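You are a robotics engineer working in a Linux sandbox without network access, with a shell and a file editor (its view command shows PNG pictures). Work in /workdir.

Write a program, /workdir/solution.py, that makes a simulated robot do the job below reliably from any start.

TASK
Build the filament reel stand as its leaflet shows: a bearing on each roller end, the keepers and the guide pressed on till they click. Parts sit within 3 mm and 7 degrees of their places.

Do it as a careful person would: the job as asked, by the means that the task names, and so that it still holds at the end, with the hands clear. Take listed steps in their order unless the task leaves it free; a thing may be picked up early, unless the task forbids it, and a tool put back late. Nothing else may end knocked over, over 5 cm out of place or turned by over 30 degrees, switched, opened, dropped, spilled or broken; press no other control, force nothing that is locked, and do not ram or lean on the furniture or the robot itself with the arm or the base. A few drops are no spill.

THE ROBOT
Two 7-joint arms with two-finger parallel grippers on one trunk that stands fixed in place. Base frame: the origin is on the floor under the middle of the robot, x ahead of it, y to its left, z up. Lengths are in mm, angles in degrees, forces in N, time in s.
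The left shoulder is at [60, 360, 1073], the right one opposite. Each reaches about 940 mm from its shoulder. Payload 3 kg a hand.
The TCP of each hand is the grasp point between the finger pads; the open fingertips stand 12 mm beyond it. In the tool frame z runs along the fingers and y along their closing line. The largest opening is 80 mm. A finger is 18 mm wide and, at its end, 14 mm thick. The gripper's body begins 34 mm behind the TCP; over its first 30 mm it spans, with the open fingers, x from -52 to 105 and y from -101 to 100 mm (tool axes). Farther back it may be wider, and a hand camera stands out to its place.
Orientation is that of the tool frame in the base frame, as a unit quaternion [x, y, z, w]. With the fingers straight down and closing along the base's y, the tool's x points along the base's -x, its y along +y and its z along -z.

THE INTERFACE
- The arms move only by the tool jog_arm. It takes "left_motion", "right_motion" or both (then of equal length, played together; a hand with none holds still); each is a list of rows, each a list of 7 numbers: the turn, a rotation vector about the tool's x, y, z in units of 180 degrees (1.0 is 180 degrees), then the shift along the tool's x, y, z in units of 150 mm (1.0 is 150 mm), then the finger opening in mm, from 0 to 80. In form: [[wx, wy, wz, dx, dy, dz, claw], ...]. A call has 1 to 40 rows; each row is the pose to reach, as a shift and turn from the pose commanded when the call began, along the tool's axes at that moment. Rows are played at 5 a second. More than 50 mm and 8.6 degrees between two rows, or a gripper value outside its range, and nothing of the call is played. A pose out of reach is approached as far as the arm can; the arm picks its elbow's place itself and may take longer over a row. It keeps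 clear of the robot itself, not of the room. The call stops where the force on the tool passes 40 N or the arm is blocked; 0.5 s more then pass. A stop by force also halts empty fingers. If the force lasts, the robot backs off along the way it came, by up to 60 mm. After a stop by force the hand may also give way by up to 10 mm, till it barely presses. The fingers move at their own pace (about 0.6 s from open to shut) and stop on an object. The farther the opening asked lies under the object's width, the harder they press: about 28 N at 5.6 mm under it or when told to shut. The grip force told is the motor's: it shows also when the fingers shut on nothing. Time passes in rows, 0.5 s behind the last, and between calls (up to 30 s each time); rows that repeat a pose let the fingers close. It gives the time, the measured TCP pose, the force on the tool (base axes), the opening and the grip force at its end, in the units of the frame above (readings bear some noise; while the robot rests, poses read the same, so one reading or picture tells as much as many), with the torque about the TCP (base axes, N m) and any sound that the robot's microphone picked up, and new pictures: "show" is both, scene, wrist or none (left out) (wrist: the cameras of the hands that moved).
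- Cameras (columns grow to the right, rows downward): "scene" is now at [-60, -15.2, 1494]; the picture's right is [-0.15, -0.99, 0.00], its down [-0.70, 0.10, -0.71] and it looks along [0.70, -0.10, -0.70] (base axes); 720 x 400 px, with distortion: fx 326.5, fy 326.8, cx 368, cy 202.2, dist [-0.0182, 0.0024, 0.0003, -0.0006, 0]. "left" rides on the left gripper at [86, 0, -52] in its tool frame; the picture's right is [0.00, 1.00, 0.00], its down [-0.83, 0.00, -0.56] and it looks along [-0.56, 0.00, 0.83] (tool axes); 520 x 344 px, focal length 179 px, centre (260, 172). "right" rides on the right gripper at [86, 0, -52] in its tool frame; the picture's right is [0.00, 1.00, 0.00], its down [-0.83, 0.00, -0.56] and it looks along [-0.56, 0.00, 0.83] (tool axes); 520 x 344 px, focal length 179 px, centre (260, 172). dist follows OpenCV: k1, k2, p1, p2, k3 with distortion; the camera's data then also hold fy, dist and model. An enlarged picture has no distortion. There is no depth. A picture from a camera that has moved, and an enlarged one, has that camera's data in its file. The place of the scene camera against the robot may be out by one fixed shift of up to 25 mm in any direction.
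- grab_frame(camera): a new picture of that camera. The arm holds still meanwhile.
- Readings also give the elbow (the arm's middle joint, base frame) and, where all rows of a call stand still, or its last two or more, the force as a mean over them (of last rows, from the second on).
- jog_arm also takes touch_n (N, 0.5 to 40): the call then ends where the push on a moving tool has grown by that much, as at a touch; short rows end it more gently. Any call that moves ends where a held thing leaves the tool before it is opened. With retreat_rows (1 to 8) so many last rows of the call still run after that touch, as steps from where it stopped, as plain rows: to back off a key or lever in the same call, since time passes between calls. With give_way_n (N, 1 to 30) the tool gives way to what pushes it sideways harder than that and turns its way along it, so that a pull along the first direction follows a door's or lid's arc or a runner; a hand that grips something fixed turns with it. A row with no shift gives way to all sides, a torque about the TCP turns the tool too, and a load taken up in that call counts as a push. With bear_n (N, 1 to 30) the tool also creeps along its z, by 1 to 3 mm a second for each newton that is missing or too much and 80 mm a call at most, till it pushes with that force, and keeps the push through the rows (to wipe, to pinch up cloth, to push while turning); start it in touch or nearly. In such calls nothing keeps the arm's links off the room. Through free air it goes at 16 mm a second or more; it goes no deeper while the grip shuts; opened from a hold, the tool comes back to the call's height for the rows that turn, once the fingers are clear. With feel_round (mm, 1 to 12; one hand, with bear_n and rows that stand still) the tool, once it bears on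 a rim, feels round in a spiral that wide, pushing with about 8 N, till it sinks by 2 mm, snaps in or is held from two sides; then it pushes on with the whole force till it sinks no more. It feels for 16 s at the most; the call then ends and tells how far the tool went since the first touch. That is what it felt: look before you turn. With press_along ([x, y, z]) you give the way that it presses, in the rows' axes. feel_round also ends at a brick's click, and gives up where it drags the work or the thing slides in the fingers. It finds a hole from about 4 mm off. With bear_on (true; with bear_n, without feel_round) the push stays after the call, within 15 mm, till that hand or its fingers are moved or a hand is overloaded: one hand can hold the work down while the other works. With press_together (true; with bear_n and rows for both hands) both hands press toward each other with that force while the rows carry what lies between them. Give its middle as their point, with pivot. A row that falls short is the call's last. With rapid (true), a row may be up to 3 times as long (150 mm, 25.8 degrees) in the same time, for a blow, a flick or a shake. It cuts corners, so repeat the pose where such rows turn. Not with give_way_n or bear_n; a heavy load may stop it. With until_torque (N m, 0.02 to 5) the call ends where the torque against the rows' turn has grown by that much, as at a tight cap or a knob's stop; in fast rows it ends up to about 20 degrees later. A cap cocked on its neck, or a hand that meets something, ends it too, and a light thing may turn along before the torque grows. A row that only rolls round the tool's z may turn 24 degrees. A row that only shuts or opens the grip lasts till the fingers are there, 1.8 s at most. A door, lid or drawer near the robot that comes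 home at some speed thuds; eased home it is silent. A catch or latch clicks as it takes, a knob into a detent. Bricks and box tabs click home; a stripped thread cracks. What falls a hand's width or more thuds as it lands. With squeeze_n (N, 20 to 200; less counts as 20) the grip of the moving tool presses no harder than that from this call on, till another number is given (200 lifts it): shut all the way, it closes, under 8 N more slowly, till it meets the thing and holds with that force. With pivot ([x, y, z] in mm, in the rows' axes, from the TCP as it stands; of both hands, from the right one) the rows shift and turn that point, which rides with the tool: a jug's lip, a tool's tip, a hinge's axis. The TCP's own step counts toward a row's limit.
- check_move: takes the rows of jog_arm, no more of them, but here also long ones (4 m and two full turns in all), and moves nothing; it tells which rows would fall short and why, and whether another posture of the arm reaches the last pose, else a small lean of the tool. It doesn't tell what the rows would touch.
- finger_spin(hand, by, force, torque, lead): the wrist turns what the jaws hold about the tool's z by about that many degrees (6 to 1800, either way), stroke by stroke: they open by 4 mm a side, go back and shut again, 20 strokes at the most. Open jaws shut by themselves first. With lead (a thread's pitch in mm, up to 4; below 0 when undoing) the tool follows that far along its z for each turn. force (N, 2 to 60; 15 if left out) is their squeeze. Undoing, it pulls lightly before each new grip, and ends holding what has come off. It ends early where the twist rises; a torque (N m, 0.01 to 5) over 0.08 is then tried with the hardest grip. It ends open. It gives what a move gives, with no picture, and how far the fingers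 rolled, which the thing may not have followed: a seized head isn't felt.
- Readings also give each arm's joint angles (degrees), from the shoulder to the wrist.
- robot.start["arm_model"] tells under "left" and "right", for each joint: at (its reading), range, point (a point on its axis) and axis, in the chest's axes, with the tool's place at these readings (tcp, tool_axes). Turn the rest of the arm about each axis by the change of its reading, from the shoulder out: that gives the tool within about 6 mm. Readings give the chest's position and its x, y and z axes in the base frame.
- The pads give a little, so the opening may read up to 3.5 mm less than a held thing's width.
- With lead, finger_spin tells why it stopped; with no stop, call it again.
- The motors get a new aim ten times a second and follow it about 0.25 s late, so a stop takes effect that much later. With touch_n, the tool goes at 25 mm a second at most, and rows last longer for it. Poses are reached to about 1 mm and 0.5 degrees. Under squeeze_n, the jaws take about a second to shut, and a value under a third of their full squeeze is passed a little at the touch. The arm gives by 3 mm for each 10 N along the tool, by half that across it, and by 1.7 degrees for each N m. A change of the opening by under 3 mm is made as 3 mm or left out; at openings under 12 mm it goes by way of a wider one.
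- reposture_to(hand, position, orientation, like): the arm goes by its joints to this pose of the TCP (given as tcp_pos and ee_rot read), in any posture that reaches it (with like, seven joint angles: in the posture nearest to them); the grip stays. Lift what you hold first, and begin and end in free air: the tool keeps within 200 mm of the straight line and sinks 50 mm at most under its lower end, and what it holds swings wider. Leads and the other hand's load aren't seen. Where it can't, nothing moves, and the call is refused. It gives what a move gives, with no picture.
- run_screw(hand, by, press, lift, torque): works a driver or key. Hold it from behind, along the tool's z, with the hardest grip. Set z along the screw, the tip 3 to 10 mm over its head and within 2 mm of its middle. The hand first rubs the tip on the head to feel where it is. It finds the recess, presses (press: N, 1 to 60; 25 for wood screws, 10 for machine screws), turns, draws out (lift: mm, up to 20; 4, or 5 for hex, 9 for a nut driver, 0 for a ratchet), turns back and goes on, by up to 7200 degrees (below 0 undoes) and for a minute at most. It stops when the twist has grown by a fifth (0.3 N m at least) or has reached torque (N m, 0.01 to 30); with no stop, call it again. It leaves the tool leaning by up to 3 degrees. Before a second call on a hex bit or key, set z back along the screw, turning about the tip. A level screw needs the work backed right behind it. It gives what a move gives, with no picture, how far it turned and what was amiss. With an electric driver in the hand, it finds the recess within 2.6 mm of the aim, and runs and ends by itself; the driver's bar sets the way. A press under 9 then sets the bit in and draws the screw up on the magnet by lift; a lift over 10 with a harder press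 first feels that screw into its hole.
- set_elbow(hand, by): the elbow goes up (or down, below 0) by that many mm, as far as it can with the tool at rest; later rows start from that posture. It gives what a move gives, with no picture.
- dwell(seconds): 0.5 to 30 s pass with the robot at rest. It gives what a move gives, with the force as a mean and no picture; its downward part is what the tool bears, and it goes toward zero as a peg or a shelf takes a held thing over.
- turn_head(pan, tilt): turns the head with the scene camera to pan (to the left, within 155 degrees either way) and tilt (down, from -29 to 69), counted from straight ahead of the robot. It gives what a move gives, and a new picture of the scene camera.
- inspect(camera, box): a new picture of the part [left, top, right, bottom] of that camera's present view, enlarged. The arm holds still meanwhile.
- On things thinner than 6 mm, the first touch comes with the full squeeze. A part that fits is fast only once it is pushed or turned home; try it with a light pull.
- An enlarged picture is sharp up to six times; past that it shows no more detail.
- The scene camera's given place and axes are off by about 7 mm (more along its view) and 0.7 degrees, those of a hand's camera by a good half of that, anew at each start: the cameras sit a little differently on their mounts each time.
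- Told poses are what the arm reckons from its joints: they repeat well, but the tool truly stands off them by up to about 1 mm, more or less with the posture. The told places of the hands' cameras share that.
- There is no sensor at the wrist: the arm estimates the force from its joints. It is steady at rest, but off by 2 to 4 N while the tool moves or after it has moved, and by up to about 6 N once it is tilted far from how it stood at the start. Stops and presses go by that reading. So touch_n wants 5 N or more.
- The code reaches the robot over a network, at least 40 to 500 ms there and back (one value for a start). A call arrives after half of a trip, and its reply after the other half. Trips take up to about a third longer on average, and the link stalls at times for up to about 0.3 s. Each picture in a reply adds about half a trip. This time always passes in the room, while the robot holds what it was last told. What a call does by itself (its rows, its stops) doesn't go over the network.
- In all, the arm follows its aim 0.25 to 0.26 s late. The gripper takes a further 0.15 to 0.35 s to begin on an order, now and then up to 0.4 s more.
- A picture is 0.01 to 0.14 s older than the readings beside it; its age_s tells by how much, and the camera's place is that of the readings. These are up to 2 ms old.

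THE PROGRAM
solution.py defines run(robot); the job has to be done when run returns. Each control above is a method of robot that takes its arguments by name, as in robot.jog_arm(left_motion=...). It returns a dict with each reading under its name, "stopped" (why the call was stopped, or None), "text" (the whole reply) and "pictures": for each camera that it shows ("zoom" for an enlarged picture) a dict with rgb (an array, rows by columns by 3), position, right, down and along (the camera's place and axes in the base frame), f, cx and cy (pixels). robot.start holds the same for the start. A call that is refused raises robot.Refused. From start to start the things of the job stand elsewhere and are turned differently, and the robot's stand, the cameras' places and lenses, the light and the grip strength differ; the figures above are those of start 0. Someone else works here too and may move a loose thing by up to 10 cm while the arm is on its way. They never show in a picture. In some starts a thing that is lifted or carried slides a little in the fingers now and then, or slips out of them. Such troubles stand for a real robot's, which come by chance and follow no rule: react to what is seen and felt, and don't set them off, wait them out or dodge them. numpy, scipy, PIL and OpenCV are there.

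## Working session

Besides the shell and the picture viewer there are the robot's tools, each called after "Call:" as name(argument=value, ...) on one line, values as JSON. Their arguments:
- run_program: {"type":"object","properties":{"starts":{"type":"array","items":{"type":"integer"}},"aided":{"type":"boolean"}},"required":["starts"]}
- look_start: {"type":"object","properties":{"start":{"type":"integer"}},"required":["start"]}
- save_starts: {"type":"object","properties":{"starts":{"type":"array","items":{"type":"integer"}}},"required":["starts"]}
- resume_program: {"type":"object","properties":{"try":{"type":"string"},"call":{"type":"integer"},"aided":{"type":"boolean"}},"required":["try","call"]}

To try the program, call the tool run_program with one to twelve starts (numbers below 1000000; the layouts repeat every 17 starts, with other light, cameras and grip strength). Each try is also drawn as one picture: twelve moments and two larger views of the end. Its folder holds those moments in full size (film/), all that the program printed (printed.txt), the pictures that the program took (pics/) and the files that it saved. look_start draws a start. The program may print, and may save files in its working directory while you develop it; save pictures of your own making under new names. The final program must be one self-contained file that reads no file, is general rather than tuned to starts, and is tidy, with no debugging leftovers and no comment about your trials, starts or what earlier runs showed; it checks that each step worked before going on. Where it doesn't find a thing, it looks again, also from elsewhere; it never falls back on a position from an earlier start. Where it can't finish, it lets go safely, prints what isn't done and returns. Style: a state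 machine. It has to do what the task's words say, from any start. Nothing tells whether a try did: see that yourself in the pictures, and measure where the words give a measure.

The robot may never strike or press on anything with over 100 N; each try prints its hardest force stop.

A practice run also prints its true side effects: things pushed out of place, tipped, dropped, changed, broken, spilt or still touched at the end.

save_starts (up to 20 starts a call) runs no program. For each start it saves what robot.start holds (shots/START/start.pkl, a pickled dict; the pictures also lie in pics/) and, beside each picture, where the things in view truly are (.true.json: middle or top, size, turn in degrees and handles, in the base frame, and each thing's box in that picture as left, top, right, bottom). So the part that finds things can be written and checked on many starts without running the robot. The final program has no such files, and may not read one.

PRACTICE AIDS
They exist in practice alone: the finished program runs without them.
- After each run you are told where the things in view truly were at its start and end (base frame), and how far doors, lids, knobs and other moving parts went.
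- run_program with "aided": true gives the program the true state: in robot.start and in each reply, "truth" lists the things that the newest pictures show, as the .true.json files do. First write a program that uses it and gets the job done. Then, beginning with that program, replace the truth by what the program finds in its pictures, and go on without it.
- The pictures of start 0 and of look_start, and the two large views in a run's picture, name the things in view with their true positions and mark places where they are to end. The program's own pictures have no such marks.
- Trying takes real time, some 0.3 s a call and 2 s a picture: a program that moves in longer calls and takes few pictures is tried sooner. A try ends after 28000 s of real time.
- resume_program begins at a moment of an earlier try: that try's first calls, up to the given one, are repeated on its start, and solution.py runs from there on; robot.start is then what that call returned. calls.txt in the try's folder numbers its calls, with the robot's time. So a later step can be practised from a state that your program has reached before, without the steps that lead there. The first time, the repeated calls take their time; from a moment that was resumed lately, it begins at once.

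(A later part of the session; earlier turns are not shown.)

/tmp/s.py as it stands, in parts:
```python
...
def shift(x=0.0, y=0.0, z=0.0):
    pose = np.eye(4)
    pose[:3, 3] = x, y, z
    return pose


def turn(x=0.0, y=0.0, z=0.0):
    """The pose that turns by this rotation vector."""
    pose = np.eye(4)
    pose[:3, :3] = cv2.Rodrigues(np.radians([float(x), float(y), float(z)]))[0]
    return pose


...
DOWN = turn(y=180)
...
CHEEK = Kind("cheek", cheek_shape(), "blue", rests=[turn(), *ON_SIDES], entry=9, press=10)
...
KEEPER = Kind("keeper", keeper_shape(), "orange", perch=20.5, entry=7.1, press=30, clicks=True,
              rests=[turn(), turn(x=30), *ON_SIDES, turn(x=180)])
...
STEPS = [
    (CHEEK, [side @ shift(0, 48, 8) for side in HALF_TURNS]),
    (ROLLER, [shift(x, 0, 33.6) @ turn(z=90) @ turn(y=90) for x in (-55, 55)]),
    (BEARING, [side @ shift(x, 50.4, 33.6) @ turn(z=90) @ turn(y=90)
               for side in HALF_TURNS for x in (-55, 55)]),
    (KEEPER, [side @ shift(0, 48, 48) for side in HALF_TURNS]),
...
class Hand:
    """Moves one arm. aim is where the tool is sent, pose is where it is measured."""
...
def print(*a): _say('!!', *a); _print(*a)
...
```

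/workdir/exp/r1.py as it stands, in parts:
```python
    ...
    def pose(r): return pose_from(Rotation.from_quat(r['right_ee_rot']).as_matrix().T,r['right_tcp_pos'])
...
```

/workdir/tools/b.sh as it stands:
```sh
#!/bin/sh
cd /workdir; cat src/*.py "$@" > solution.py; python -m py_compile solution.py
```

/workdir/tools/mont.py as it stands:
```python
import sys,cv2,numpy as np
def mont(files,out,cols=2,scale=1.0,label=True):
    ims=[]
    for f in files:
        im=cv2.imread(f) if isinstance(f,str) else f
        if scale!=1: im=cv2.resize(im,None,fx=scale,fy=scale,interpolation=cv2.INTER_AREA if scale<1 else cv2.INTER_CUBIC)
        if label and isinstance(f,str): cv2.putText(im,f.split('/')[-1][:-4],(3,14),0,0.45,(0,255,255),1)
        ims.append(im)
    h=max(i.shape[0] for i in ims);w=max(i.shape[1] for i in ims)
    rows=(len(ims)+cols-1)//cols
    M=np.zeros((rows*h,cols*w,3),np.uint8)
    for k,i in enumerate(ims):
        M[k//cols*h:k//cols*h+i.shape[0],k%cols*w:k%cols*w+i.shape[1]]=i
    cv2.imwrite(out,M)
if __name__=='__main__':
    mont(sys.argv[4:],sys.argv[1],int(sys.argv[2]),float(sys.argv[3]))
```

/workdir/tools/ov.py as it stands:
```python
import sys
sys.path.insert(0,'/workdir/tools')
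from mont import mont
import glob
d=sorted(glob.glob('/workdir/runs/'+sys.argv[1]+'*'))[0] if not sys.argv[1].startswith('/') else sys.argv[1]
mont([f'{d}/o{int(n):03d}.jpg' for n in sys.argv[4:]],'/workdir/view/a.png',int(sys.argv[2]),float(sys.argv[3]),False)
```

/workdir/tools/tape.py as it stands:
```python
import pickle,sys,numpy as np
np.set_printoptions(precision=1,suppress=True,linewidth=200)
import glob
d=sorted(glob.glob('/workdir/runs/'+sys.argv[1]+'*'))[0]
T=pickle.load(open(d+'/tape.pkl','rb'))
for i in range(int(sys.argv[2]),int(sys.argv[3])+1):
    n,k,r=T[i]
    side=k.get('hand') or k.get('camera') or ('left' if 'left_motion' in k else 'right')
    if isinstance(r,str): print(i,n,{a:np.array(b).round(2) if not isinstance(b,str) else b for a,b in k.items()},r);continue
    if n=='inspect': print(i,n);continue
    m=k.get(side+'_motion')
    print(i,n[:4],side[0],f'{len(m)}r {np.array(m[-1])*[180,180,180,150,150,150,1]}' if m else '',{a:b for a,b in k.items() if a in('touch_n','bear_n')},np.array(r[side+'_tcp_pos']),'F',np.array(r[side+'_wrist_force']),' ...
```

Call:
run_program(starts=[35,36,38,40,41,44,45,47,48,50])

```text
start 35: the program ran to its end; ended at 541 s after 356 calls; force stops 0; side effects: none; picture: runs/025_start35/film.png
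truly, at the start (base frame, mm): reel stand base middle [703.0, -63.0, 751.0], turned 94.0 degrees; side cheek middle [833.0, -103.0, 764.0], turned -89.0 degrees; side cheek middle [634.0, -271.0, 764.0], turned -10.0 degrees; reel roller middle [745.0, 179.0, 770.0], turned -92.0 degrees; black-sealed bearing middle [578.0, 182.0, 761.0], turned -92.0 degrees; black-sealed bearing middle [575.0, 118.0, 761.0], turned -92.0 degrees; reel roller middle [742.0, 109.0, 770.0], turned -92.0 degrees; black-sealed bearing middle [633.0, 180.0, 761.0], turned -92.0 degrees; black-sealed bearing middle [630.0, 116.0, 761.0], turned -92.0 degrees; guide post middle [774.0, -379.0, 767.0], turned 164.0 degrees; bearing keeper middle [656.0, -343.0, 761.0], turned 0.0 degrees; bearing keeper middle [655.0, -391.0, 761.0], turned 0.0 degrees; filament guide middle [778.0, -298.0, 754.0], turned -61.0 degrees; roller parts board middle [681.0, 146.0, 752.0], turned -92.0 degrees; keeper board middle [656.0, -368.0, 750.0], turned -90.0 degrees
truly, at the end (base frame, mm): reel stand base middle [697.0, -96.0, 751.0], turned 0.0 degrees; side cheek middle [680.0, -144.0, 771.0], turned -180.0 degrees; side cheek middle [679.0, -47.0, 772.0], turned 0.0 degrees; reel roller middle [625.0, -95.0, 774.0], turned -179.0 degrees; black-sealed bearing middle [735.0, -145.0, 773.0], turned -180.0 degrees; black-sealed bearing middle [734.0, -44.0, 773.0], turned -180.0 degrees; reel roller middle [735.0, -94.0, 774.0], turned 1.0 degrees; black-sealed bearing middle [625.0, -146.0, 774.0], turned -180.0 degrees; black-sealed bearing middle [624.0, -45.0, 773.0], turned 2.0 degrees; guide post middle [786.0, -95.0, 775.0], turned -90.0 degrees; bearing keeper middle [680.0, -145.0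, 789.0], turned -180.0 degrees; bearing keeper middle [679.0, -46.0, 789.0], turned 1.0 degrees; filament guide middle [786.0, -95.0, 808.0], turned -180.0 degrees; keeper board middle [656.0, -368.0, 750.0], turned -90.0 degrees
Setback: the cheek left the right hand
Setback: the bearing left the left hand
The stand is built.
real 743s cpu 29s

start 36: the program ran to its end; ended at 568 s after 321 calls; force stops 0; side effects: none; picture: runs/025_start36/film.png
truly, at the start (base frame, mm): reel stand base middle [702.0, -88.0, 751.0], turned 58.0 degrees; side cheek middle [873.0, -123.0, 764.0], turned -107.0 degrees; side cheek middle [671.0, -256.0, 764.0], turned 4.0 degrees; reel roller middle [826.0, 189.0, 770.0], turned -81.0 degrees; black-sealed bearing middle [661.0, 160.0, 761.0], turned -81.0 degrees; black-sealed bearing middle [671.0, 97.0, 761.0], turned -81.0 degrees; reel roller middle [837.0, 119.0, 770.0], turned -81.0 degrees; black-sealed bearing middle [716.0, 169.0, 761.0], turned -81.0 degrees; black-sealed bearing middle [725.0, 105.0, 761.0], turned -81.0 degrees; guide post middle [567.0, -45.0, 767.0], turned 179.0 degrees; bearing keeper middle [645.0, -338.0, 761.0], turned -12.0 degrees; bearing keeper middle [635.0, -385.0, 761.0], turned -12.0 degrees; filament guide middle [767.0, -338.0, 754.0], turned 28.0 degrees; roller parts board middle [770.0, 145.0, 752.0], turned -81.0 degrees; keeper board middle [640.0, -363.0, 750.0], turned -102.0 degrees; sun gear middle [827.0, 408.0, 780.0], turned -90.0 degrees
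truly, at the end (base frame, mm): reel stand base middle [694.0, -114.0, 751.0], turned 1.0 degrees; side cheek middle [678.0, -162.0, 771.0], turned -179.0 degrees; side cheek middle [676.0, -66.0, 772.0], turned 1.0 degrees; reel roller middle [732.0, -112.0, 774.0], turned -179.0 degrees; black-sealed bearing middle [621.0, -64.0, 773.0], turned 1.0 degrees; black-sealed bearing middle [733.0, -164.0, 773.0], turned -179.0 degrees; reel roller middle [622.0, -114.0, 774.0], turned -179.0 degrees; black-sealed bearing middle [731.0, -62.0, 773.0], turned -178.0 degrees; black-sealed bearing middle [623.0, -166.0, 773.0], turned -179.0 degrees; guide post middle [783.0, -112.0, 775.0], turned 1.0 degrees; bearing keeper middle [678.0, -164.0, 790.0], turned -179.0 degrees; bearing keeper middle [676.0, -64.0, 790.0], turned 1.0 degrees; filament guide middle [783.0, -112.0, 808.0], turned 1.0 degrees; keeper board middle [640.0, -363.0, 750.0], turned -102.0 degrees
The stand is built.
real 753s cpu 25s

start 38: the program ran to its end; ended at 447 s after 336 calls; force stops 0; side effects: none; picture: runs/025_start38/film.png
truly, at the start (base frame, mm): reel stand base middle [670.0, -64.0, 751.0], turned -116.0 degrees; side cheek middle [877.0, -93.0, 764.0], turned -109.0 degrees; side cheek middle [753.0, -285.0, 764.0], turned -2.0 degrees; reel roller middle [813.0, 196.0, 770.0], turned -88.0 degrees; black-sealed bearing middle [646.0, 188.0, 761.0], turned -88.0 degrees; black-sealed bearing middle [648.0, 124.0, 761.0], turned -88.0 degrees; reel roller middle [815.0, 126.0, 770.0], turned -88.0 degrees; black-sealed bearing middle [701.0, 190.0, 761.0], turned -88.0 degrees; black-sealed bearing middle [703.0, 126.0, 761.0], turned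 -88.0 degrees; guide post middle [779.0, -249.0, 767.0], turned 125.0 degrees; bearing keeper middle [689.0, -367.0, 761.0], turned 18.0 degrees; bearing keeper middle [703.0, -413.0, 761.0], turned 18.0 degrees; filament guide middle [898.0, -272.0, 754.0], turned 20.0 degrees; keeper board middle [696.0, -392.0, 750.0], turned -72.0 degrees; roller parts board middle [752.0, 159.0, 752.0], turned -88.0 degrees
truly, at the end (base frame, mm): reel stand base middle [656.0, -78.0, 751.0], turned -178.0 degrees; side cheek middle [674.0, -125.0, 771.0], turned -179.0 degrees; side cheek middle [671.0, -29.0, 771.0], turned 1.0 degrees; reel roller middle [728.0, -75.0, 774.0], turned -178.0 degrees; black-sealed bearing middle [726.0, -25.0, 773.0], turned 1.0 degrees; black-sealed bearing middle [729.0, -126.0, 773.0], turned -178.0 degrees; reel roller middle [618.0, -78.0, 774.0], turned -178.0 degrees; black-sealed bearing middle [616.0, -28.0, 773.0], turned -179.0 degrees; black-sealed bearing middle [619.0, -128.0, 774.0], turned -178.0 degrees; guide post middle [779.0, -249.0, 767.0], turned 125.0 degrees; bearing keeper middle [675.0, -127.0, 789.0], turned -179.0 degrees; bearing keeper middle [664.0, -235.0, 745.0], turned 45.0 degrees; filament guide middle [898.0, -272.0, 754.0], turned 20.0 degrees; keeper board middle [696.0, -392.0, 750.0], turned -72.0 degrees
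Setback: it found no way there; nothing moved
Setback: the keeper did not click
Setback: there is no way to fit a keeper
Setback: there is no way to fit a keeper
Setback: there is no way to fit a keeper
Not done: keeper
real 663s cpu 29s

start 40: the program ran to its end; ended at 466 s after 330 calls; force stops 0; side effects: none; picture: runs/025_start40/film.png
truly, at the start (base frame, mm): reel stand base middle [656.0, -101.0, 751.0], turned 168.0 degrees; side cheek middle [826.0, -116.0, 764.0], turned -78.0 degrees; side cheek middle [639.0, -262.0, 764.0], turned 0.0 degrees; reel roller middle [733.0, 180.0, 770.0], turned -64.0 degrees; black-sealed bearing middle [584.0, 103.0, 761.0], turned -64.0 degrees; black-sealed bearing middle [613.0, 45.0, 761.0], turned -64.0 degrees; reel roller middle [764.0, 117.0, 770.0], turned -64.0 degrees; black-sealed bearing middle [634.0, 127.0, 761.0], turned -64.0 degrees; black-sealed bearing middle [662.0, 70.0, 761.0], turned -64.0 degrees; guide post middle [696.0, -455.0, 767.0], turned -97.0 degrees; bearing keeper middle [772.0, -329.0, 761.0], turned -14.0 degrees; bearing keeper middle [760.0, -376.0, 761.0], turned -14.0 degrees; filament guide middle [805.0, -234.0, 754.0], turned -14.0 degrees; roller parts board middle [693.0, 121.0, 752.0], turned -64.0 degrees; keeper board middle [766.0, -354.0, 750.0], turned -104.0 degrees
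truly, at the end (base frame, mm): reel stand base middle [659.0, -103.0, 751.0], turned -165.0 degrees; side cheek middle [663.0, -53.0, 771.0], turned 15.0 degrees; side cheek middle [688.0, -145.0, 771.0], turned -165.0 degrees; reel roller middle [729.0, -85.0, 774.0], turned -165.0 degrees; black-sealed bearing middle [609.0, -64.0, 773.0], turned -165.0 degrees; black-sealed bearing middle [715.0, -37.0, 773.0], turned 15.0 degrees; reel roller middle [622.0, -113.0, 774.0], turned 15.0 degrees; black-sealed bearing middle [742.0, -134.0, 773.0], turned -165.0 degrees; black-sealed bearing middle [635.0, -162.0, 773.0], turned -165.0 degrees; guide post middle [696.0, -455.0, 767.0], turned -97.0 degrees; bearing keeper middle [688.0, -147.0, 789.0], turned -165.0 degrees; bearing keeper middle [665.0, -237.0, 745.0], turned 0.0 degrees; filament guide middle [805.0, -234.0, 754.0], turned -14.0 degrees
Setback: the keeper did not click
Setback: there is no way to fit a keeper
Setback: there is no way to fit a keeper
Setback: there is no way to fit a keeper
Setback: there is no way to fit a keeper
Not done: keeper
real 658s cpu 29s

start 41: the program ran to its end; ended at 350 s after 254 calls; force stops 0; side effects: none; picture: runs/025_start41/film.png
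truly, at the start (base frame, mm): reel stand base middle [677.0, -79.0, 751.0], turned -50.0 degrees; side cheek middle [859.0, -159.0, 764.0], turned -79.0 degrees; side cheek middle [724.0, -272.0, 764.0], turned -5.0 degrees; reel roller middle [755.0, 177.0, 770.0], turned -97.0 degrees; black-sealed bearing middle [589.0, 195.0, 761.0], turned -97.0 degrees; black-sealed bearing middle [581.0, 131.0, 761.0], turned -97.0 degrees; reel roller middle [746.0, 108.0, 770.0], turned -97.0 degrees; black-sealed bearing middle [643.0, 188.0, 761.0], turned -97.0 degrees; black-sealed bearing middle [635.0, 124.0, 761.0], turned -97.0 degrees; guide post middle [874.0, -391.0, 767.0], turned -108.0 degrees; bearing keeper middle [677.0, -326.0, 761.0], turned -5.0 degrees; bearing keeper middle [673.0, -374.0, 761.0], turned -5.0 degrees; filament guide middle [782.0, -493.0, 754.0], turned 72.0 degrees; roller parts board middle [689.0, 150.0, 752.0], turned -97.0 degrees; keeper board middle [674.0, -352.0, 750.0], turned -95.0 degrees; sun gear middle [827.0, 408.0, 780.0], turned -90.0 degrees
truly, at the end (base frame, mm): reel stand base middle [649.0, -96.0, 751.0], turned -1.0 degrees; side cheek middle [633.0, -48.0, 771.0], turned -1.0 degrees; side cheek middle [632.0, -144.0, 771.0], turned 179.0 degrees; reel roller middle [687.0, -97.0, 774.0], turned -1.0 degrees; black-sealed bearing middle [578.0, -44.0, 774.0], turned -1.0 degrees; black-sealed bearing middle [687.0, -148.0, 773.0], turned -1.0 degrees; reel roller middle [578.0, -96.0, 774.0], turned 179.0 degrees; black-sealed bearing middle [577.0, -146.0, 773.0], turned 179.0 degrees; black-sealed bearing middle [616.0, -168.0, 743.0], turned -178.0 degrees; guide post middle [874.0, -391.0, 767.0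], turned -108.0 degrees; bearing keeper middle [677.0, -326.0, 761.0], turned -5.0 degrees; bearing keeper middle [673.0, -374.0, 761.0], turned -5.0 degrees; filament guide middle [782.0, -493.0, 754.0], turned 72.0 degrees; keeper board middle [674.0, -352.0, 750.0], turned -95.0 degrees
Setback: it found no way there; nothing moved
Setback: there is no way to fit a bearing
Setback: there is no way to fit a bearing
Setback: there is no way to fit a bearing
Setback: there is no way to fit a bearing
Not done: bearing
real 509s cpu 25s

start 44: the program ran to its end; ended at 309 s after 222 calls; force stops 0; side effects: none; picture: runs/025_start44/film.png
truly, at the start (base frame, mm): reel stand base middle [679.0, -118.0, 751.0], turned 27.0 degrees; side cheek middle [841.0, -89.0, 764.0], turned -96.0 degrees; side cheek middle [703.0, -260.0, 764.0], turned -7.0 degrees; reel roller middle [765.0, 190.0, 770.0], turned -86.0 degrees; black-sealed bearing middle [599.0, 175.0, 761.0], turned -86.0 degrees; black-sealed bearing middle [603.0, 111.0, 761.0], turned -86.0 degrees; reel roller middle [770.0, 120.0, 770.0], turned -86.0 degrees; black-sealed bearing middle [654.0, 179.0, 761.0], turned -86.0 degrees; black-sealed bearing middle [658.0, 115.0, 761.0], turned -86.0 degrees; guide post middle [797.0, -323.0, 767.0], turned -151.0 degrees; bearing keeper middle [678.0, -317.0, 761.0], turned 6.0 degrees; bearing keeper middle [683.0, -365.0, 761.0], turned 6.0 degrees; filament guide middle [858.0, -239.0, 754.0], turned 143.0 degrees; keeper board middle [681.0, -343.0, 750.0], turned -84.0 degrees; roller parts board middle [706.0, 151.0, 752.0], turned -86.0 degrees; sun gear middle [827.0, 408.0, 780.0], turned -90.0 degrees
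truly, at the end (base frame, mm): reel stand base middle [680.0, -118.0, 751.0], turned 27.0 degrees; side cheek middle [643.0, -83.0, 771.0], turned 27.0 degrees; side cheek middle [687.0, -168.0, 772.0], turned -153.0 degrees; reel roller middle [715.0, -101.0, 774.0], turned -153.0 degrees; black-sealed bearing middle [613.0, 147.0, 753.0], turned 112.0 degrees; black-sealed bearing middle [593.0, -106.0, 774.0], turned 27.0 degrees; reel roller middle [617.0, -152.0, 774.0], turned -153.0 degrees; black-sealed bearing middle [674.0, 197.0, 753.0], turned -8.0 degrees; black-sealed bearing middle [737.0, -146.0, 774.0], turned -152.0 degrees; guide post middle [797.0, -323.0, 767.0], turned -151.0 degrees; bearing keeper middle [678.0, -317.0, 761.0], turned 6.0 degrees; bearing keeper middle [683.0, -365.0, 761.0], turned 6.0 degrees; filament guide middle [858.0, -239.0, 754.0], turned 143.0 degrees; keeper board middle [681.0, -343.0, 750.0], turned -84.0 degrees
Setback: the bearing left the left hand
Setback: the bearing left the left hand
Setback: there is no way to fit a bearing
Setback: there is no way to fit a bearing
Setback: there is no way to fit a bearing
Not done: bearing
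real 419s cpu 22s

start 45: the program ran to its end; ended at 436 s after 321 calls; force stops 0; side effects: none; picture: runs/025_start45/film.png
truly, at the start (base frame, mm): reel stand base middle [694.0, -91.0, 751.0], turned 2.0 degrees; side cheek middle [848.0, -117.0, 764.0], turned -85.0 degrees; side cheek middle [640.0, -216.0, 764.0], turned -11.0 degrees; reel roller middle [819.0, 183.0, 770.0], turned -95.0 degrees; black-sealed bearing middle [653.0, 195.0, 761.0], turned -95.0 degrees; black-sealed bearing middle [647.0, 131.0, 761.0], turned -95.0 degrees; reel roller middle [813.0, 113.0, 770.0], turned -95.0 degrees; black-sealed bearing middle [708.0, 190.0, 761.0], turned -95.0 degrees; black-sealed bearing middle [702.0, 126.0, 761.0], turned -95.0 degrees; guide post middle [555.0, -348.0, 767.0], turned -77.0 degrees; bearing keeper middle [739.0, -316.0, 761.0], turned -6.0 degrees; bearing keeper middle [734.0, -363.0, 761.0], turned -6.0 degrees; filament guide middle [769.0, -184.0, 754.0], turned 86.0 degrees; keeper board middle [736.0, -341.0, 750.0], turned -96.0 degrees; roller parts board middle [755.0, 153.0, 752.0], turned -95.0 degrees
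truly, at the end (base frame, mm): reel stand base middle [671.0, -79.0, 751.0], turned 0.0 degrees; side cheek middle [654.0, -31.0, 771.0], turned 0.0 degrees; side cheek middle [654.0, -127.0, 771.0], turned 180.0 degrees; reel roller middle [599.0, -79.0, 774.0], turned 180.0 degrees; black-sealed bearing middle [599.0, -28.0, 773.0], turned 180.0 degrees; black-sealed bearing middle [709.0, -130.0, 773.0], turned 180.0 degrees; reel roller middle [709.0, -79.0, 774.0], turned 180.0 degrees; black-sealed bearing middle [709.0, -29.0, 773.0], turned 180.0 degrees; black-sealed bearing middle [599.0, -130.0, 773.0], turned 180.0 degrees; guide post middle [760.0, -79.0, 775.0], turned 0.0 degrees; bearing keeper middle [654.0, -129.0, 789.0], turned 180.0 degrees; bearing keeper middle [654.0, -30.0, 789.0], turned 0.0 degrees; filament guide middle [760.0, -79.0, 808.0], turned 180.0 degrees; keeper board middle [736.0, -341.0, 750.0], turned -96.0 degrees
The stand is built.
real 643s cpu 25s

start 47: the program ran to its end; ended at 420 s after 297 calls; force stops 0; side effects: none; picture: runs/025_start47/film.png
truly, at the start (base frame, mm): reel stand base middle [690.0, -86.0, 751.0], turned 166.0 degrees; side cheek middle [860.0, -68.0, 764.0], turned -90.0 degrees; side cheek middle [739.0, -229.0, 764.0], turned -16.0 degrees; reel roller middle [777.0, 186.0, 770.0], turned -79.0 degrees; black-sealed bearing middle [614.0, 151.0, 761.0], turned -79.0 degrees; black-sealed bearing middle [626.0, 88.0, 761.0], turned -79.0 degrees; reel roller middle [791.0, 117.0, 770.0], turned -79.0 degrees; black-sealed bearing middle [668.0, 161.0, 761.0], turned -79.0 degrees; black-sealed bearing middle [680.0, 99.0, 761.0], turned -79.0 degrees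; guide post middle [623.0, -226.0, 767.0], turned 170.0 degrees; bearing keeper middle [666.0, -356.0, 761.0], turned -26.0 degrees; bearing keeper middle [645.0, -399.0, 761.0], turned -26.0 degrees; filament guide middle [884.0, -361.0, 754.0], turned -144.0 degrees; roller parts board middle [723.0, 139.0, 752.0], turned -79.0 degrees; keeper board middle [655.0, -379.0, 750.0], turned -116.0 degrees; sun gear middle [827.0, 408.0, 780.0], turned -90.0 degrees
truly, at the end (base frame, mm): reel stand base middle [660.0, -95.0, 751.0], turned 180.0 degrees; side cheek middle [677.0, -47.0, 771.0], turned 0.0 degrees; side cheek middle [676.0, -143.0, 771.0], turned 180.0 degrees; reel roller middle [732.0, -95.0, 774.0], turned 180.0 degrees; black-sealed bearing middle [732.0, -147.0, 773.0], turned 180.0 degrees; black-sealed bearing middle [622.0, -43.0, 774.0], turned 0.0 degrees; reel roller middle [622.0, -96.0, 774.0], turned -1.0 degrees; black-sealed bearing middle [732.0, -45.0, 774.0], turned 180.0 degrees; black-sealed bearing middle [731.0, -165.0, 748.0], turned -138.0 degrees; guide post middle [623.0, -226.0, 767.0], turned 170.0 degrees; bearing keeper middle [666.0, -356.0, 761.0], turned -26.0 degrees; bearing keeper middle [645.0, -399.0, 761.0], turned -26.0 degrees; filament guide middle [884.0, -361.0, 754.0], turned -144.0 degrees; keeper board middle [655.0, -379.0, 750.0], turned -116.0 degrees
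Setback: the bearing does not sit in its place
Setback: there is no way to fit a bearing
Setback: there is no way to fit a bearing
Setback: there is no way to fit a bearing
Setback: there is no way to fit a bearing
Not done: bearing
real 571s cpu 31s

start 48: the program ran to its end; ended at 657 s after 385 calls; force stops 0; side effects: none; picture: runs/025_start48/film.png
truly, at the start (base frame, mm): reel stand base middle [680.0, -111.0, 751.0], turned 107.0 degrees; side cheek middle [832.0, -81.0, 764.0], turned -85.0 degrees; side cheek middle [695.0, -263.0, 764.0], turned 0.0 degrees; reel roller middle [790.0, 181.0, 770.0], turned -98.0 degrees; black-sealed bearing middle [624.0, 202.0, 761.0], turned -98.0 degrees; black-sealed bearing middle [615.0, 139.0, 761.0], turned -98.0 degrees; reel roller middle [780.0, 112.0, 770.0], turned -98.0 degrees; black-sealed bearing middle [679.0, 194.0, 761.0], turned -98.0 degrees; black-sealed bearing middle [670.0, 131.0, 761.0], turned -98.0 degrees; guide post middle [902.0, -99.0, 767.0], turned 133.0 degrees; bearing keeper middle [815.0, -362.0, 761.0], turned -32.0 degrees; bearing keeper middle [789.0, -403.0, 761.0], turned -32.0 degrees; filament guide middle [805.0, -245.0, 754.0], turned -119.0 degrees; roller parts board middle [724.0, 156.0, 752.0], turned -98.0 degrees
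truly, at the end (base frame, mm): reel stand base middle [672.0, -94.0, 751.0], turned 0.0 degrees; side cheek middle [655.0, -142.0, 771.0], turned 180.0 degrees; side cheek middle [656.0, -46.0, 771.0], turned 0.0 degrees; reel roller middle [600.0, -93.0, 774.0], turned -1.0 degrees; black-sealed bearing middle [601.0, -43.0, 773.0], turned 180.0 degrees; black-sealed bearing middle [710.0, -146.0, 773.0], turned 179.0 degrees; reel roller middle [710.0, -94.0, 774.0], turned 180.0 degrees; black-sealed bearing middle [711.0, -44.0, 773.0], turned 180.0 degrees; black-sealed bearing middle [600.0, -144.0, 773.0], turned 179.0 degrees; guide post middle [901.0, -99.0, 767.0], turned 132.0 degrees; bearing keeper middle [656.0, -44.0, 790.0], turned 0.0 degrees; bearing keeper middle [655.0, -144.0, 789.0], turned 179.0 degrees; filament guide middle [805.0, -245.0, 754.0], turned -119.0 degrees
Setback: the cheek left the right hand
Setback: the bearing left the right hand
Setback: the fingers did not close well on the post
Setback: there is no way to fit a post
Setback: there is no way to fit a post
Not done: post
real 830s cpu 39s

start 50: the program ran to its end; ended at 524 s after 333 calls; force stops 0; side effects: none; picture: runs/025_start50/film.png
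truly, at the start (base frame, mm): reel stand base middle [672.0, -109.0, 751.0], turned 118.0 degrees; side cheek middle [857.0, -114.0, 764.0], turned -96.0 degrees; side cheek middle [653.0, -258.0, 764.0], turned 0.0 degrees; reel roller middle [767.0, 168.0, 770.0], turned -104.0 degrees; black-sealed bearing middle [604.0, 205.0, 761.0], turned -104.0 degrees; black-sealed bearing middle [589.0, 143.0, 761.0], turned -104.0 degrees; reel roller middle [750.0, 100.0, 770.0], turned -104.0 degrees; black-sealed bearing middle [657.0, 192.0, 761.0], turned -104.0 degrees; black-sealed bearing middle [642.0, 130.0, 761.0], turned -104.0 degrees; guide post middle [850.0, -358.0, 767.0], turned 4.0 degrees; bearing keeper middle [664.0, -346.0, 761.0], turned 12.0 degrees; bearing keeper middle [675.0, -393.0, 761.0], turned 12.0 degrees; filament guide middle [906.0, -317.0, 754.0], turned 97.0 degrees; keeper board middle [670.0, -371.0, 750.0], turned -78.0 degrees; roller parts board middle [698.0, 149.0, 752.0], turned -104.0 degrees
truly, at the end (base frame, mm): reel stand base middle [639.0, -116.0, 751.0], turned -166.0 degrees; side cheek middle [643.0, -65.0, 771.0], turned 14.0 degrees; side cheek middle [667.0, -158.0, 771.0], turned -166.0 degrees; reel roller middle [709.0, -99.0, 774.0], turned -166.0 degrees; black-sealed bearing middle [696.0, -49.0, 773.0], turned 14.0 degrees; black-sealed bearing middle [614.0, -174.0, 773.0], turned 14.0 degrees; reel roller middle [602.0, -126.0, 774.0], turned -166.0 degrees; black-sealed bearing middle [589.0, -76.0, 773.0], turned 14.0 degrees; black-sealed bearing middle [721.0, -148.0, 773.0], turned -166.0 degrees; guide post middle [553.0, -138.0, 775.0], turned 14.0 degrees; bearing keeper middle [667.0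, -160.0, 789.0], turned -166.0 degrees; bearing keeper middle [643.0, -64.0, 789.0], turned 14.0 degrees; filament guide middle [553.0, -138.0, 808.0], turned -166.0 degrees; keeper board middle [670.0, -371.0, 750.0], turned -78.0 degrees
The stand is built.
real 720s cpu 27s
```

```bash
cd /workdir; cat > tools/lg.sh <<'E'
#!/bin/sh
# lg.sh RUN before after [max]
grep -v '~' /workdir/runs/$1/log.txt | grep -B$2 -A$3 -m${4:-1} '!! Set' | sed -E 's/ +/ /g; s/\[ /[/g; s/ m[0-9.]+ / /; s/( -?0\.){3,} ?\]/]/' | cut -c1-140
E
chmod +x tools/lg.sh; for s in 38 40; do echo == $s; grep -v '~' runs/025_start$s/log.txt | grep -B30 -m1 'did not click' | sed -E 's/ +/ /g; s/\[ /[/g; s/ m[0-9.]+ / /'| cut -c1-130; done; grep -h -E 'touch|pressed' runs/025_start{35,36,45,48,50}/log.txt | awk '{printf "%s ", ($2=="touch"? "|"$3 : $3 substr($4,1,1))}'
```

```text
== 38
c274 stand #101 s0.65 at[675.8 -77.2 739.6] d[-0.08 0.12 -0.2 -0.14 -0.06 0.34]
c274 sits bearing #102 s0.80 at[731.4 -125.5 773.2] d[-0.05 1.27 -0.22 0.26 -0.05 -0.17]
c274 == choose t365
c274 == take keeper right at[688. -368. 772.] lean0 cost0.3 seat[0. 48. 48.] t365
c278 locate keeper #103 s0.89 at[689.4 -369.6 760.5] d[1.09 0.13 0.01 -0.01 0.02 -0.04]
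c282 closed 14.5
c282 == fit t376
c285 load keeper #104 s0.89 at[677.6 -124.1 825. ] d[-0.33 -0.03 1.9 -0. -0.06 -0.02]
c285 stand #105 s0.62 at[676.1 -76. 740.2] d[-0.04 0.87 0.18 -0.02 -0.09 0.31]
c287 load keeper #106 s0.90 at[676.8 -102.1 808.1] d[-0.01 0. 0.21 -0. -0.01 0.08]
c287 stand #107 s0.52 at[676.1 -74.8 740.2] d[-0.07 1.11 0.17 0.03 -0.04 0.04]
c289 touch 5.56
c292 touch 1.46
c293 heard: snap
c293 pressed 0.46 True
c297 stand #108 s0.59 at[676.6 -76.1 740.4] d[0.61 -0.19 0.31 0.08 -0.01 0.15]
c297 sits keeper #109 s0.91 at[677.5 -124.2 788.4] d[0.15 -0.07 0.07 -0.05 -0.03 -0.14]
c297 == choose t397
c297 == take keeper right at[702. -414. 772.] lean0 cost0.9 seat[-0. -48. 48.] t397
c300 locate keeper #110 s0.88 at[703.8 -416.1 760.5] d[0.97 -0.5 -0.02 -0.01 0.03 -0.26]
c304 closed 14.5
c304 == fit t408
c307 load keeper #111 s0.86 at[675.8 -28.1 828.4] d[-0.71 -0.12 -0.87 0.01 0.28 -0.19]
c307 stand #112 s0.68 at[675.7 -77.5 740.3] d[-0.43 -1.58 0.26 -0.01 0.02 0.32]
c309 load keeper #113 s0.85 at[675.2 -50.7 808.7] d[0.16 0.07 -0.14 0. -0.05 -0.05]
c309 stand #114 s0.49 at[675.5 -76.3 740. ] d[-0.3 1.17 0.03 -0.01 -0.01 0.07]
c311 touch 1.83
c312 pressed 1.33 False
c313 pressed 1.33 False
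c314 pressed 1.33 False
!! Setback: the keeper did not click
== 40
c258 miss 0.0 [0.52 0.21 2.65] [1.01 0.55 2.72]
c265 stand #100 s0.74 at[677.5 -96.6 739.1] d[-0.19 -0.14 -0.81 0.07 0.03 0.07]
c265 sits bearing #101 s0.85 at[718.6 -34.6 772.7] d[0.36 -0.49 -0.1 0.04 0.01 -0.22]
c265 == choose t382
c265 == take keeper right at[772. -329. 772.] lean0 cost0.3 seat[0. 48. 48.] t382
c272 locate keeper #102 s0.90 at[771. -328.6 760.4] d[-0.59 1.57 -0.05 -0. -0.02 -0.02]
c276 closed 14.7
c276 == fit t401
c279 load keeper #103 s0.88 at[690.8 -144.7 826.8] d[-0.35 -0.04 0.27 -0. 0.2 -0. ]
c279 stand #104 s0.74 at[678. -97.9 740.1] d[0.38 -1.43 0.06 -0.01 0.03 0.05]
c281 load keeper #105 s0.87 at[685.4 -123.2 808.3] d[-0.06 0.06 0.05 -0. -0.14 -0.03]
c281 stand #106 s0.54 at[678.1 -98. 740. ] d[0.02 -0.11 -0.02 -0.02 0.04 -0.14]
c283 touch 1.46
c284 heard: snap
c284 pressed 0.26 True
c288 stand #107 s0.73 at[677.9 -97.8 740. ] d[-0.01 0.11 -0.02 0.01 0.04 0.05]
c288 sits keeper #108 s0.94 at[690.1 -144.3 788.2] d[0.11 -0.07 0.21 0.13 0.07 -0.26]
c288 == choose t419
c288 == take keeper right at[760. -375. 772.] lean0 cost0.4 seat[-0. -48. 48.] t419
c291 locate keeper #109 s0.92 at[759.7 -377.3 760.5] d[-0.1 -0.64 -0. 0. 0.02 0.08]
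c295 closed 14.7
c295 == fit t427
c298 load keeper #110 s0.85 at[666.7 -49.6 827.3] d[-0.44 -0.13 0.06 0.01 -0.31 -0.23]
c298 stand #111 s0.75 at[678.1 -97.8 740.1] d[0.05 0.13 0.06 0. -0.01 -0. ]
c300 load keeper #112 s0.89 at[672.2 -73.8 807.8] d[-0.05 0.06 0.05 0. -0.03 -0.03]
c300 stand #113 s0.52 at[678.1 -98. 740. ] d[-0.01 -0.23 0.03 -0.01 0.01 -0.01]
c302 touch 2.44
c303 pressed 1.64 False
c304 pressed 1.64 False
c305 pressed 1.64 False
!! Setback: the keeper did not click
|0.07 -0.03F |-0.07 -0.07F |0.79 |0.73 |1.06 -0.14T |0.89 -0.31T |-0.8 -0.9F |0.5 -0.6T |0.56 0.56F |0.37 0.27F |0.59 |-0.09 |2.6 1.4T |2.24 1.44T |0.44 0.24F |2.52 0.52T |-0.02 -0.02F |0.01 -0.09F |1.42 |1.33 |1.12 -0.28T |7.61 |2.01 0.71T |0.19 0.09F |0.73 -0.87T |0.13 0.03F |0.34 0.34F |0.67 |0.95 |7.16 |1.46 0.36T |3.0 2.0T |-0.47 -0.47F |-0.29 -0.29F |-0.06 |0.03 |0.95 -0.35T |1.73 0.43T |-1.49 -1.69F |1.1 -0.5T 
```

```bash
cd /workdir && python tools/tape.py 025_start38 291 294;python tools/tape.py 025_start38 310 316; python tools/tape.py 025_start40 301 307; python tools/ov.py 025_start38 2 1 107 114
```

```text
291 jog_ r 2r [ 0.1 -0.1 -0.1 -0.4  0.4 -1.1  0. ] {} [ 675.3 -126.6  813.7] F [-1.4  0.6  1.3] w 14.5 29.3 j [  19   39    2  102   -1   39 -159] 
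292 jog_ r 7r [ 0.   0.   0.  -0.   0.  13.6  0. ] {'touch_n': 7} [ 675.9 -126.5  803.5] F [-0.6 -0.1  7.1] w 14.5 29.1 j [  19   40    2  101   -2   38 -159] 
293 jog_ r 6r [0. 0. 0. 0. 0. 0. 0.] {'bear_n': 30} [ 675.9 -126.8  802.5] F [-4.5 -0.3 29.6] w 14.5 28.9 j [  19   40    2  102   -2   38 -159] 
294 jog_ r 1r [ 0.   0.   0.   0.   0.   0.  25.5] {} [ 676.7 -127.1  802.6] F [-0.7  1.6  0.6] w 25.7 0.0 j [  19   40    2  102   -2   38 -159] 
310 jog_ r 4r [ 0.   0.  -0.   0.3 23.2  9.5  0. ] {} [674.2 -26.6 810.6] F [-0.8  1.6 -0.7] w 14.5 29.4 j [28 46  0 90  0 44 28] 
311 jog_ r 7r [ 0.   0.   0.   0.1 -0.  13.6  0. ] {'touch_n': 7} [673.7 -27.  800.7] F [-1.7  2.2  0.9] w 14.5 29.0 j [29 47  0 90  0 44 28] stopped in row 7 (right hand): the force on the tool changed
312 jog_ r 6r [0. 0. 0. 0. 0. 0. 0.] {'bear_n': 30} [674.3 -26.4 800.2] F [-4.7 -0.2 28.5] w 14.5 29.1 j [29 47  0 90  0 43 28] 
313 jog_ r 6r [0. 0. 0. 0. 0. 0. 0.] {'bear_n': 30} [674.3 -26.4 800.2] F [-4.8  0.8 30.1] w 14.5 29.1 j [29 47  0 90  0 43 28] 
314 jog_ r 6r [0. 0. 0. 0. 0. 0. 0.] {'bear_n': 30} [674.3 -26.4 800.2] F [-4.8  0.9 30.1] w 14.5 29.4 j [29 47  0 90  0 43 28] 
315 jog_ r 4r [  0.    0.    0.   -0.4  -0.3 -38.3   0. ] {} [671.2 -28.7 821.2] F [-1.6  0.9  0.2] w 14.5 28.8 j [29 44  0 91 -1 45 28] 
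316 jog_ r 1r [  0.    0.    0.   -0.   -0.2 -17.    0. ] {} [670.8 -28.7 837.7] F [-2.2  1.7 -0.4] w 14.5 28.8 j [29 42  0 92 -1 46 28] 
301 jog_ r 4r [ 0.   0.   0.   0.2 22.8  8.8  0. ] {} [664.9 -50.  810.7] F [2.4 0.6 0.7] w 14.7 30.4 j [27 43  0 96  0 42 13] 
302 jog_ r 7r [ 0.   0.   0.  -0.1 -0.  13.6  0. ] {'touch_n': 7} [664.8 -50.  802.4] F [1.2 1.4 0.6] w 14.7 30.3 j [27 44  0 95  0 42 13] stopped in row 7 (right hand): the force on the tool changed
303 jog_ r 6r [0. 0. 0. 0. 0. 0. 0.] {'bear_n': 30} [665.4 -49.4 801.6] F [-1.6  0.5 27.6] w 14.7 29.7 j [27 44  0 95  0 41 13] 
304 jog_ r 6r [0. 0. 0. 0. 0. 0. 0.] {'bear_n': 30} [665.5 -49.3 801.6] F [-3.7 -0.7 31.4] w 14.7 30.1 j [27 44  0 95  0 41 13] 
305 jog_ r 6r [0. 0. 0. 0. 0. 0. 0.] {'bear_n': 30} [665.5 -49.2 801.6] F [ 0.   0.2 28.8] w 14.7 29.8 j [27 44  0 95  0 40 13] 
306 jog_ r 4r [  0.    0.    0.   -0.2   0.1 -38.4   0. ] {} [661.5 -51.4 821.8] F [ 0.9  0.4 -0.6] w 14.7 29.8 j [27 41  0 97  0 43 13] 
307 jog_ r 1r [  0.    0.    0.    0.1   0.  -17.4   0. ] {} [661.5 -51.9 839.4] F [ 1.3  0.7 -0.6] w 14.7 30.0 j [27 39  0 97  0 44 13] 
```

View /workdir/view/a.png

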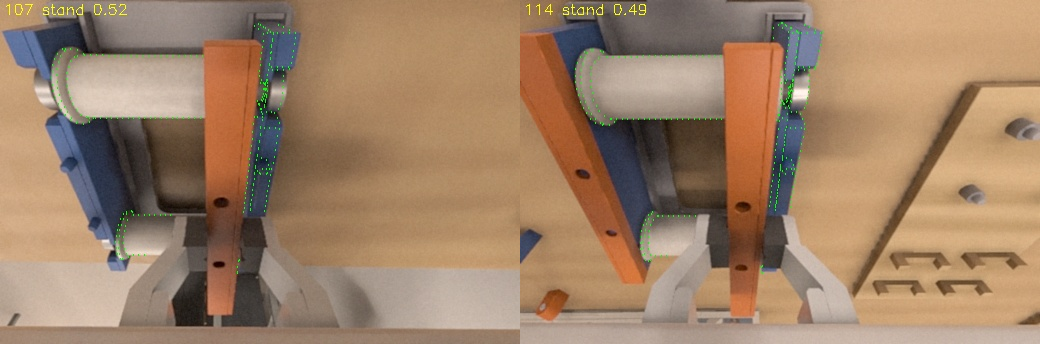

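```bash
cd /workdir && cat > exp/r3.py <<'E'

def note(*a): pass
def run(robot):
    r=robot.start
    def show(r): print(r['right_tcp_pos'],r['right_wrist_force'],r['right_torque'],(r['stopped'] or '')[:50],[l for l in r['text'].splitlines() if l.startswith('heard')])
    ims=[robot.inspect(camera='right',box=[180,100,340,206])['pictures']['zoom']['rgb']]
    T=shift(674,40,830)@turn(z=90)@DOWN@turn(y=-30)
    T=shift(674,30,800)@turn(z=-90)@DOWN@turn(y=-35)
    try:
        robot.reposture_to(hand='left',position=[674,110,900],orientation=Rotation.from_matrix(T[:3,:3]).as_quat().tolist())
        d=np.array([0,0,-70])@T[:3,:3]/150
        robot.jog_arm(left_motion=[[0,0,0,*(d*k/3),80] for k in (1,2,3)])
        for b in ([130,150,270,243],[250,150,390,243]): ims.append(robot.inspect(camera='left',box=b)['pictures']['zoom']['rgb'][::-1,::-1])
    except robot.Refused as e: print(e)
    cv2.imwrite('m.png',np.hstack(ims)[...,::-1])
    for k in range(9):
        r=robot.jog_arm(right_motion=[[0,0,0,0,0,1.6/150,0]]*2);show(r)
        if r['stopped']: break
E
tools/b.sh exp/r3.py
```

```text
(no output)
```

Call:
resume_program(try="025_start38", call=312)

```text
start 38: the program ran to its end; ended at 422 s after 8 calls; force stops 1, the hardest at 41 N; side effects: roller cheek1 is still touched; picture: runs/026_start38/film.png
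truly, at the start (base frame, mm): reel stand base middle [670.0, -64.0, 751.0], turned -116.0 degrees; side cheek middle [877.0, -93.0, 764.0], turned -109.0 degrees; side cheek middle [753.0, -285.0, 764.0], turned -2.0 degrees; reel roller middle [813.0, 196.0, 770.0], turned -88.0 degrees; black-sealed bearing middle [646.0, 188.0, 761.0], turned -88.0 degrees; black-sealed bearing middle [648.0, 124.0, 761.0], turned -88.0 degrees; reel roller middle [815.0, 126.0, 770.0], turned -88.0 degrees; black-sealed bearing middle [701.0, 190.0, 761.0], turned -88.0 degrees; black-sealed bearing middle [703.0, 126.0, 761.0], turned -88.0 degrees; guide post middle [779.0, -249.0, 767.0], turned 125.0 degrees; bearing keeper middle [689.0, -367.0, 761.0], turned 18.0 degrees; bearing keeper middle [703.0, -413.0, 761.0], turned 18.0 degrees; filament guide middle [898.0, -272.0, 754.0], turned 20.0 degrees; keeper board middle [696.0, -392.0, 750.0], turned -72.0 degrees; roller parts board middle [752.0, 159.0, 752.0], turned -88.0 degrees
truly, at the end (base frame, mm): reel stand base middle [658.0, -77.0, 751.0], turned -179.0 degrees; side cheek middle [676.0, -125.0, 771.0], turned -179.0 degrees; side cheek middle [674.0, -29.0, 771.0], turned 1.0 degrees; reel roller middle [730.0, -75.0, 774.0], turned -179.0 degrees; black-sealed bearing middle [729.0, -24.0, 773.0], turned 1.0 degrees; black-sealed bearing middle [688.0, -161.0, 743.0], turned -131.0 degrees; reel roller middle [620.0, -77.0, 774.0], turned -179.0 degrees; black-sealed bearing middle [619.0, -27.0, 773.0], turned -179.0 degrees; black-sealed bearing middle [621.0, -128.0, 773.0], turned -179.0 degrees; guide post middle [779.0, -249.0, 767.0], turned 125.0 degrees; bearing keeper middle [677.0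, -124.0, 796.0], turned -179.0 degrees; bearing keeper middle [703.0, -413.0, 761.0], turned 17.0 degrees; filament guide middle [898.0, -272.0, 754.0], turned 20.0 degrees; roller parts board middle [752.0, 159.0, 752.0], turned -88.0 degrees; sun gear middle [827.0, 408.0, 780.0], turned -90.0 degrees; keeper board middle [696.0, -392.0, 750.0], turned -72.0 degrees
[675.0, -25.6, 800.3] [-8.2, -0.5, 32.7] [-0.42, -0.26, 0.19]  []
[675.1, -25.6, 800.3] [-9.9, -1.7, 36.5] [-0.42, -0.24, 0.19]  []
[676.3, -25.4, 800.1] [-3.1, 1.3, 3.6] [-0.15, -0.31, 0.18] stopped in row 2 (right hand): the force on the to []
```

```bash
cd /workdir && cat > exp/r4.py <<'E'

STEPS[:] = [s for s in STEPS if s[0] in (CHEEK, KEEPER)]
_press = Hand.press
def _ramp(self, force):
    if force < 20: return _press(self, force)
    out = []
    for f in range(12, 31, 2):
        _press(self, f)
        out.append((f, self.robot.tape[-1][2][self.side + '_wrist_force'], round(self.pose[2, 3], 1)))
        if self.clicked: break
    print(self.clicked, out[-2:])
Hand.press = _ramp
E
tools/b.sh exp/dev.py exp/r4.py; for s in 41 47; do echo == $s; tools/lg.sh 025_start$s 22 3; done
```

```text
== 41
c106 felt 0.86
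c109 locate bearing #50 s0.73 at[580.2 131. 761.5] d[0.33 -0.09 0.03 0.01 0. 4.09]
c111 closed 20.9
c112 == fit t157
c116 load bearing #51 s0.77 at[648.1 -155.2 838.7] d[0.13 0.19]
c116 stand #52 s0.77 at[667.6 -65.1 740.5] d[0.95 1.86 0.45 -0.01 0.08 0.23]
c118 load bearing #53 s0.81 at[654.4 -147.2 789.8] d[-0.18]
c118 pin #54 s0.86 at[664.7 -139.9 774.8] d[0.75 -0.29 0.03]
c120 load bearing #55 s0.70 at[656.8 -146.7 776. ] d[-0.01 -0.04]
c120 pin #56 s0.90 at[664.8 -140.1 774.9] d[0.12 -0.19 0.04]
c122 load bearing #57 s0.70 at[662.8 -142. 775.1] d[0.01 0.03]
c122 pin #58 s0.95 at[664.9 -140.3 775.1] d[0.13 -0.19 0.06]
c122 miss 0.0 [0.05 0.05 2.7 ] [0.18 -0.14 2.76]
c129 stand #59 s0.69 at[668.5 -64.7 741. ] d[1.19 0.37 0.98 0.05 -0.07 0.25]
c129 sits bearing #60 s0.84 at[666. -139.1 774.6] d[0.34 0.16 -0.01 -0.11 0.23 -0.26]
c129 == choose t178
c129 == take bearing right at[635. 121. 776.] lean55 cost3.4 seat[-55. -50.4 33.6] t178
c134 locate bearing #61 s0.73 at[634.3 124.5 761.5] d[-1.42 -0.47 0.01 0. -0. 0.43]
c137 felt 1.35
c140 locate bearing #62 s0.73 at[635.1 124.6 761.5] d[0.77 0.11 0.04 0. -0.01 2.3 ]
c142 closed 20.9
c143 == fit t198
!! Setback: it found no way there; nothing moved
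c145 == recover t200
c146 == set_down t201
c156 locate bearing #63 s0.76 at[615.8 -158.7 743.4] d[0.76 1.28 0. -0. 0. 1.8 ]
== 47
c137 pin #68 s0.93 at[732.9 -45.3 774. ] d[0.26 -0.11 0.08 0. -0.01 0. ]
c137 miss 0.0 [0.09 0.11 2.53] [0.35 0. 2.61]
c144 stand #69 s0.72 at[677.6 -95.9 740.2] d[0.08 -0.23 0.22 -0.09 -0.06 -0.2 ]
c144 sits bearing #70 s0.84 at[732.7 -46.7 773.9] d[-0.04 -1.01 0.06 0.01 -0.02 0.14]
c144 == choose t213
c144 == take bearing right at[677. 93. 776.] lean55 cost4.8 seat[-55. 50.4 33.6] t213
c150 locate bearing #71 s0.62 at[680.9 99.1 761.5] d[1.88 2.16 -0.01 -0. -0. -0.81]
c153 felt 0.47
c156 locate bearing #72 s0.74 at[680.8 99.6 761.5] d[-0.1 0.41 0.03 -0. 0. -2.54]
c158 closed 20.4
c159 == fit t238
c163 load bearing #73 s0.86 at[733. -168.6 835.4] d[-1.12 0.05]
c163 stand #74 s0.75 at[677.8 -95.3 739.5] d[0.15 0.64 -0.44 0.04 0.05 -0.48]
c165 load bearing #75 s0.76 at[732.2 -159.5 789.4] d[-0.18 0.06]
c165 pin #76 s0.84 at[732.5 -146.3 772.8] d[-0.26 -0.16 0.04 -0. 0.01 -0. ]
c167 load bearing #77 s0.64 at[732.5 -156.7 773.1] d[0.01 -0.02]
c167 pin #78 s0.84 at[732.5 -146.3 773.1] d[0.27 -0.01 0.06]
c169 load bearing #79 s0.65 at[732.4 -149.3 773.3] d[-0.01]
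c169 pin #80 s0.94 at[732.4 -146.4 773.3] d[0.24 0.15 0.06]
c169 miss 0.0 [-0.03 -0.04 2.91] [0.21 0.11 2.96]
c176 stand #81 s0.74 at[677.5 -95.1 739.5] d[-0.51 0.12 -0.33 -0.14 -0.05 -0.16]
c176 sits bearing #82 s0.25 at[731.7 -146.5 773. ] d[-0.15 -0.47 -0.29 -0.26 -0.03 -0.02]
!! Setback: the bearing does not sit in its place
c176 == recover t263
c179 == survey t268
c182 stand #83 s0.70 at[676.1 -95.7 739.9] d[-1.68 -0.47 -0.08 -0.02 0.01 0.09]
```

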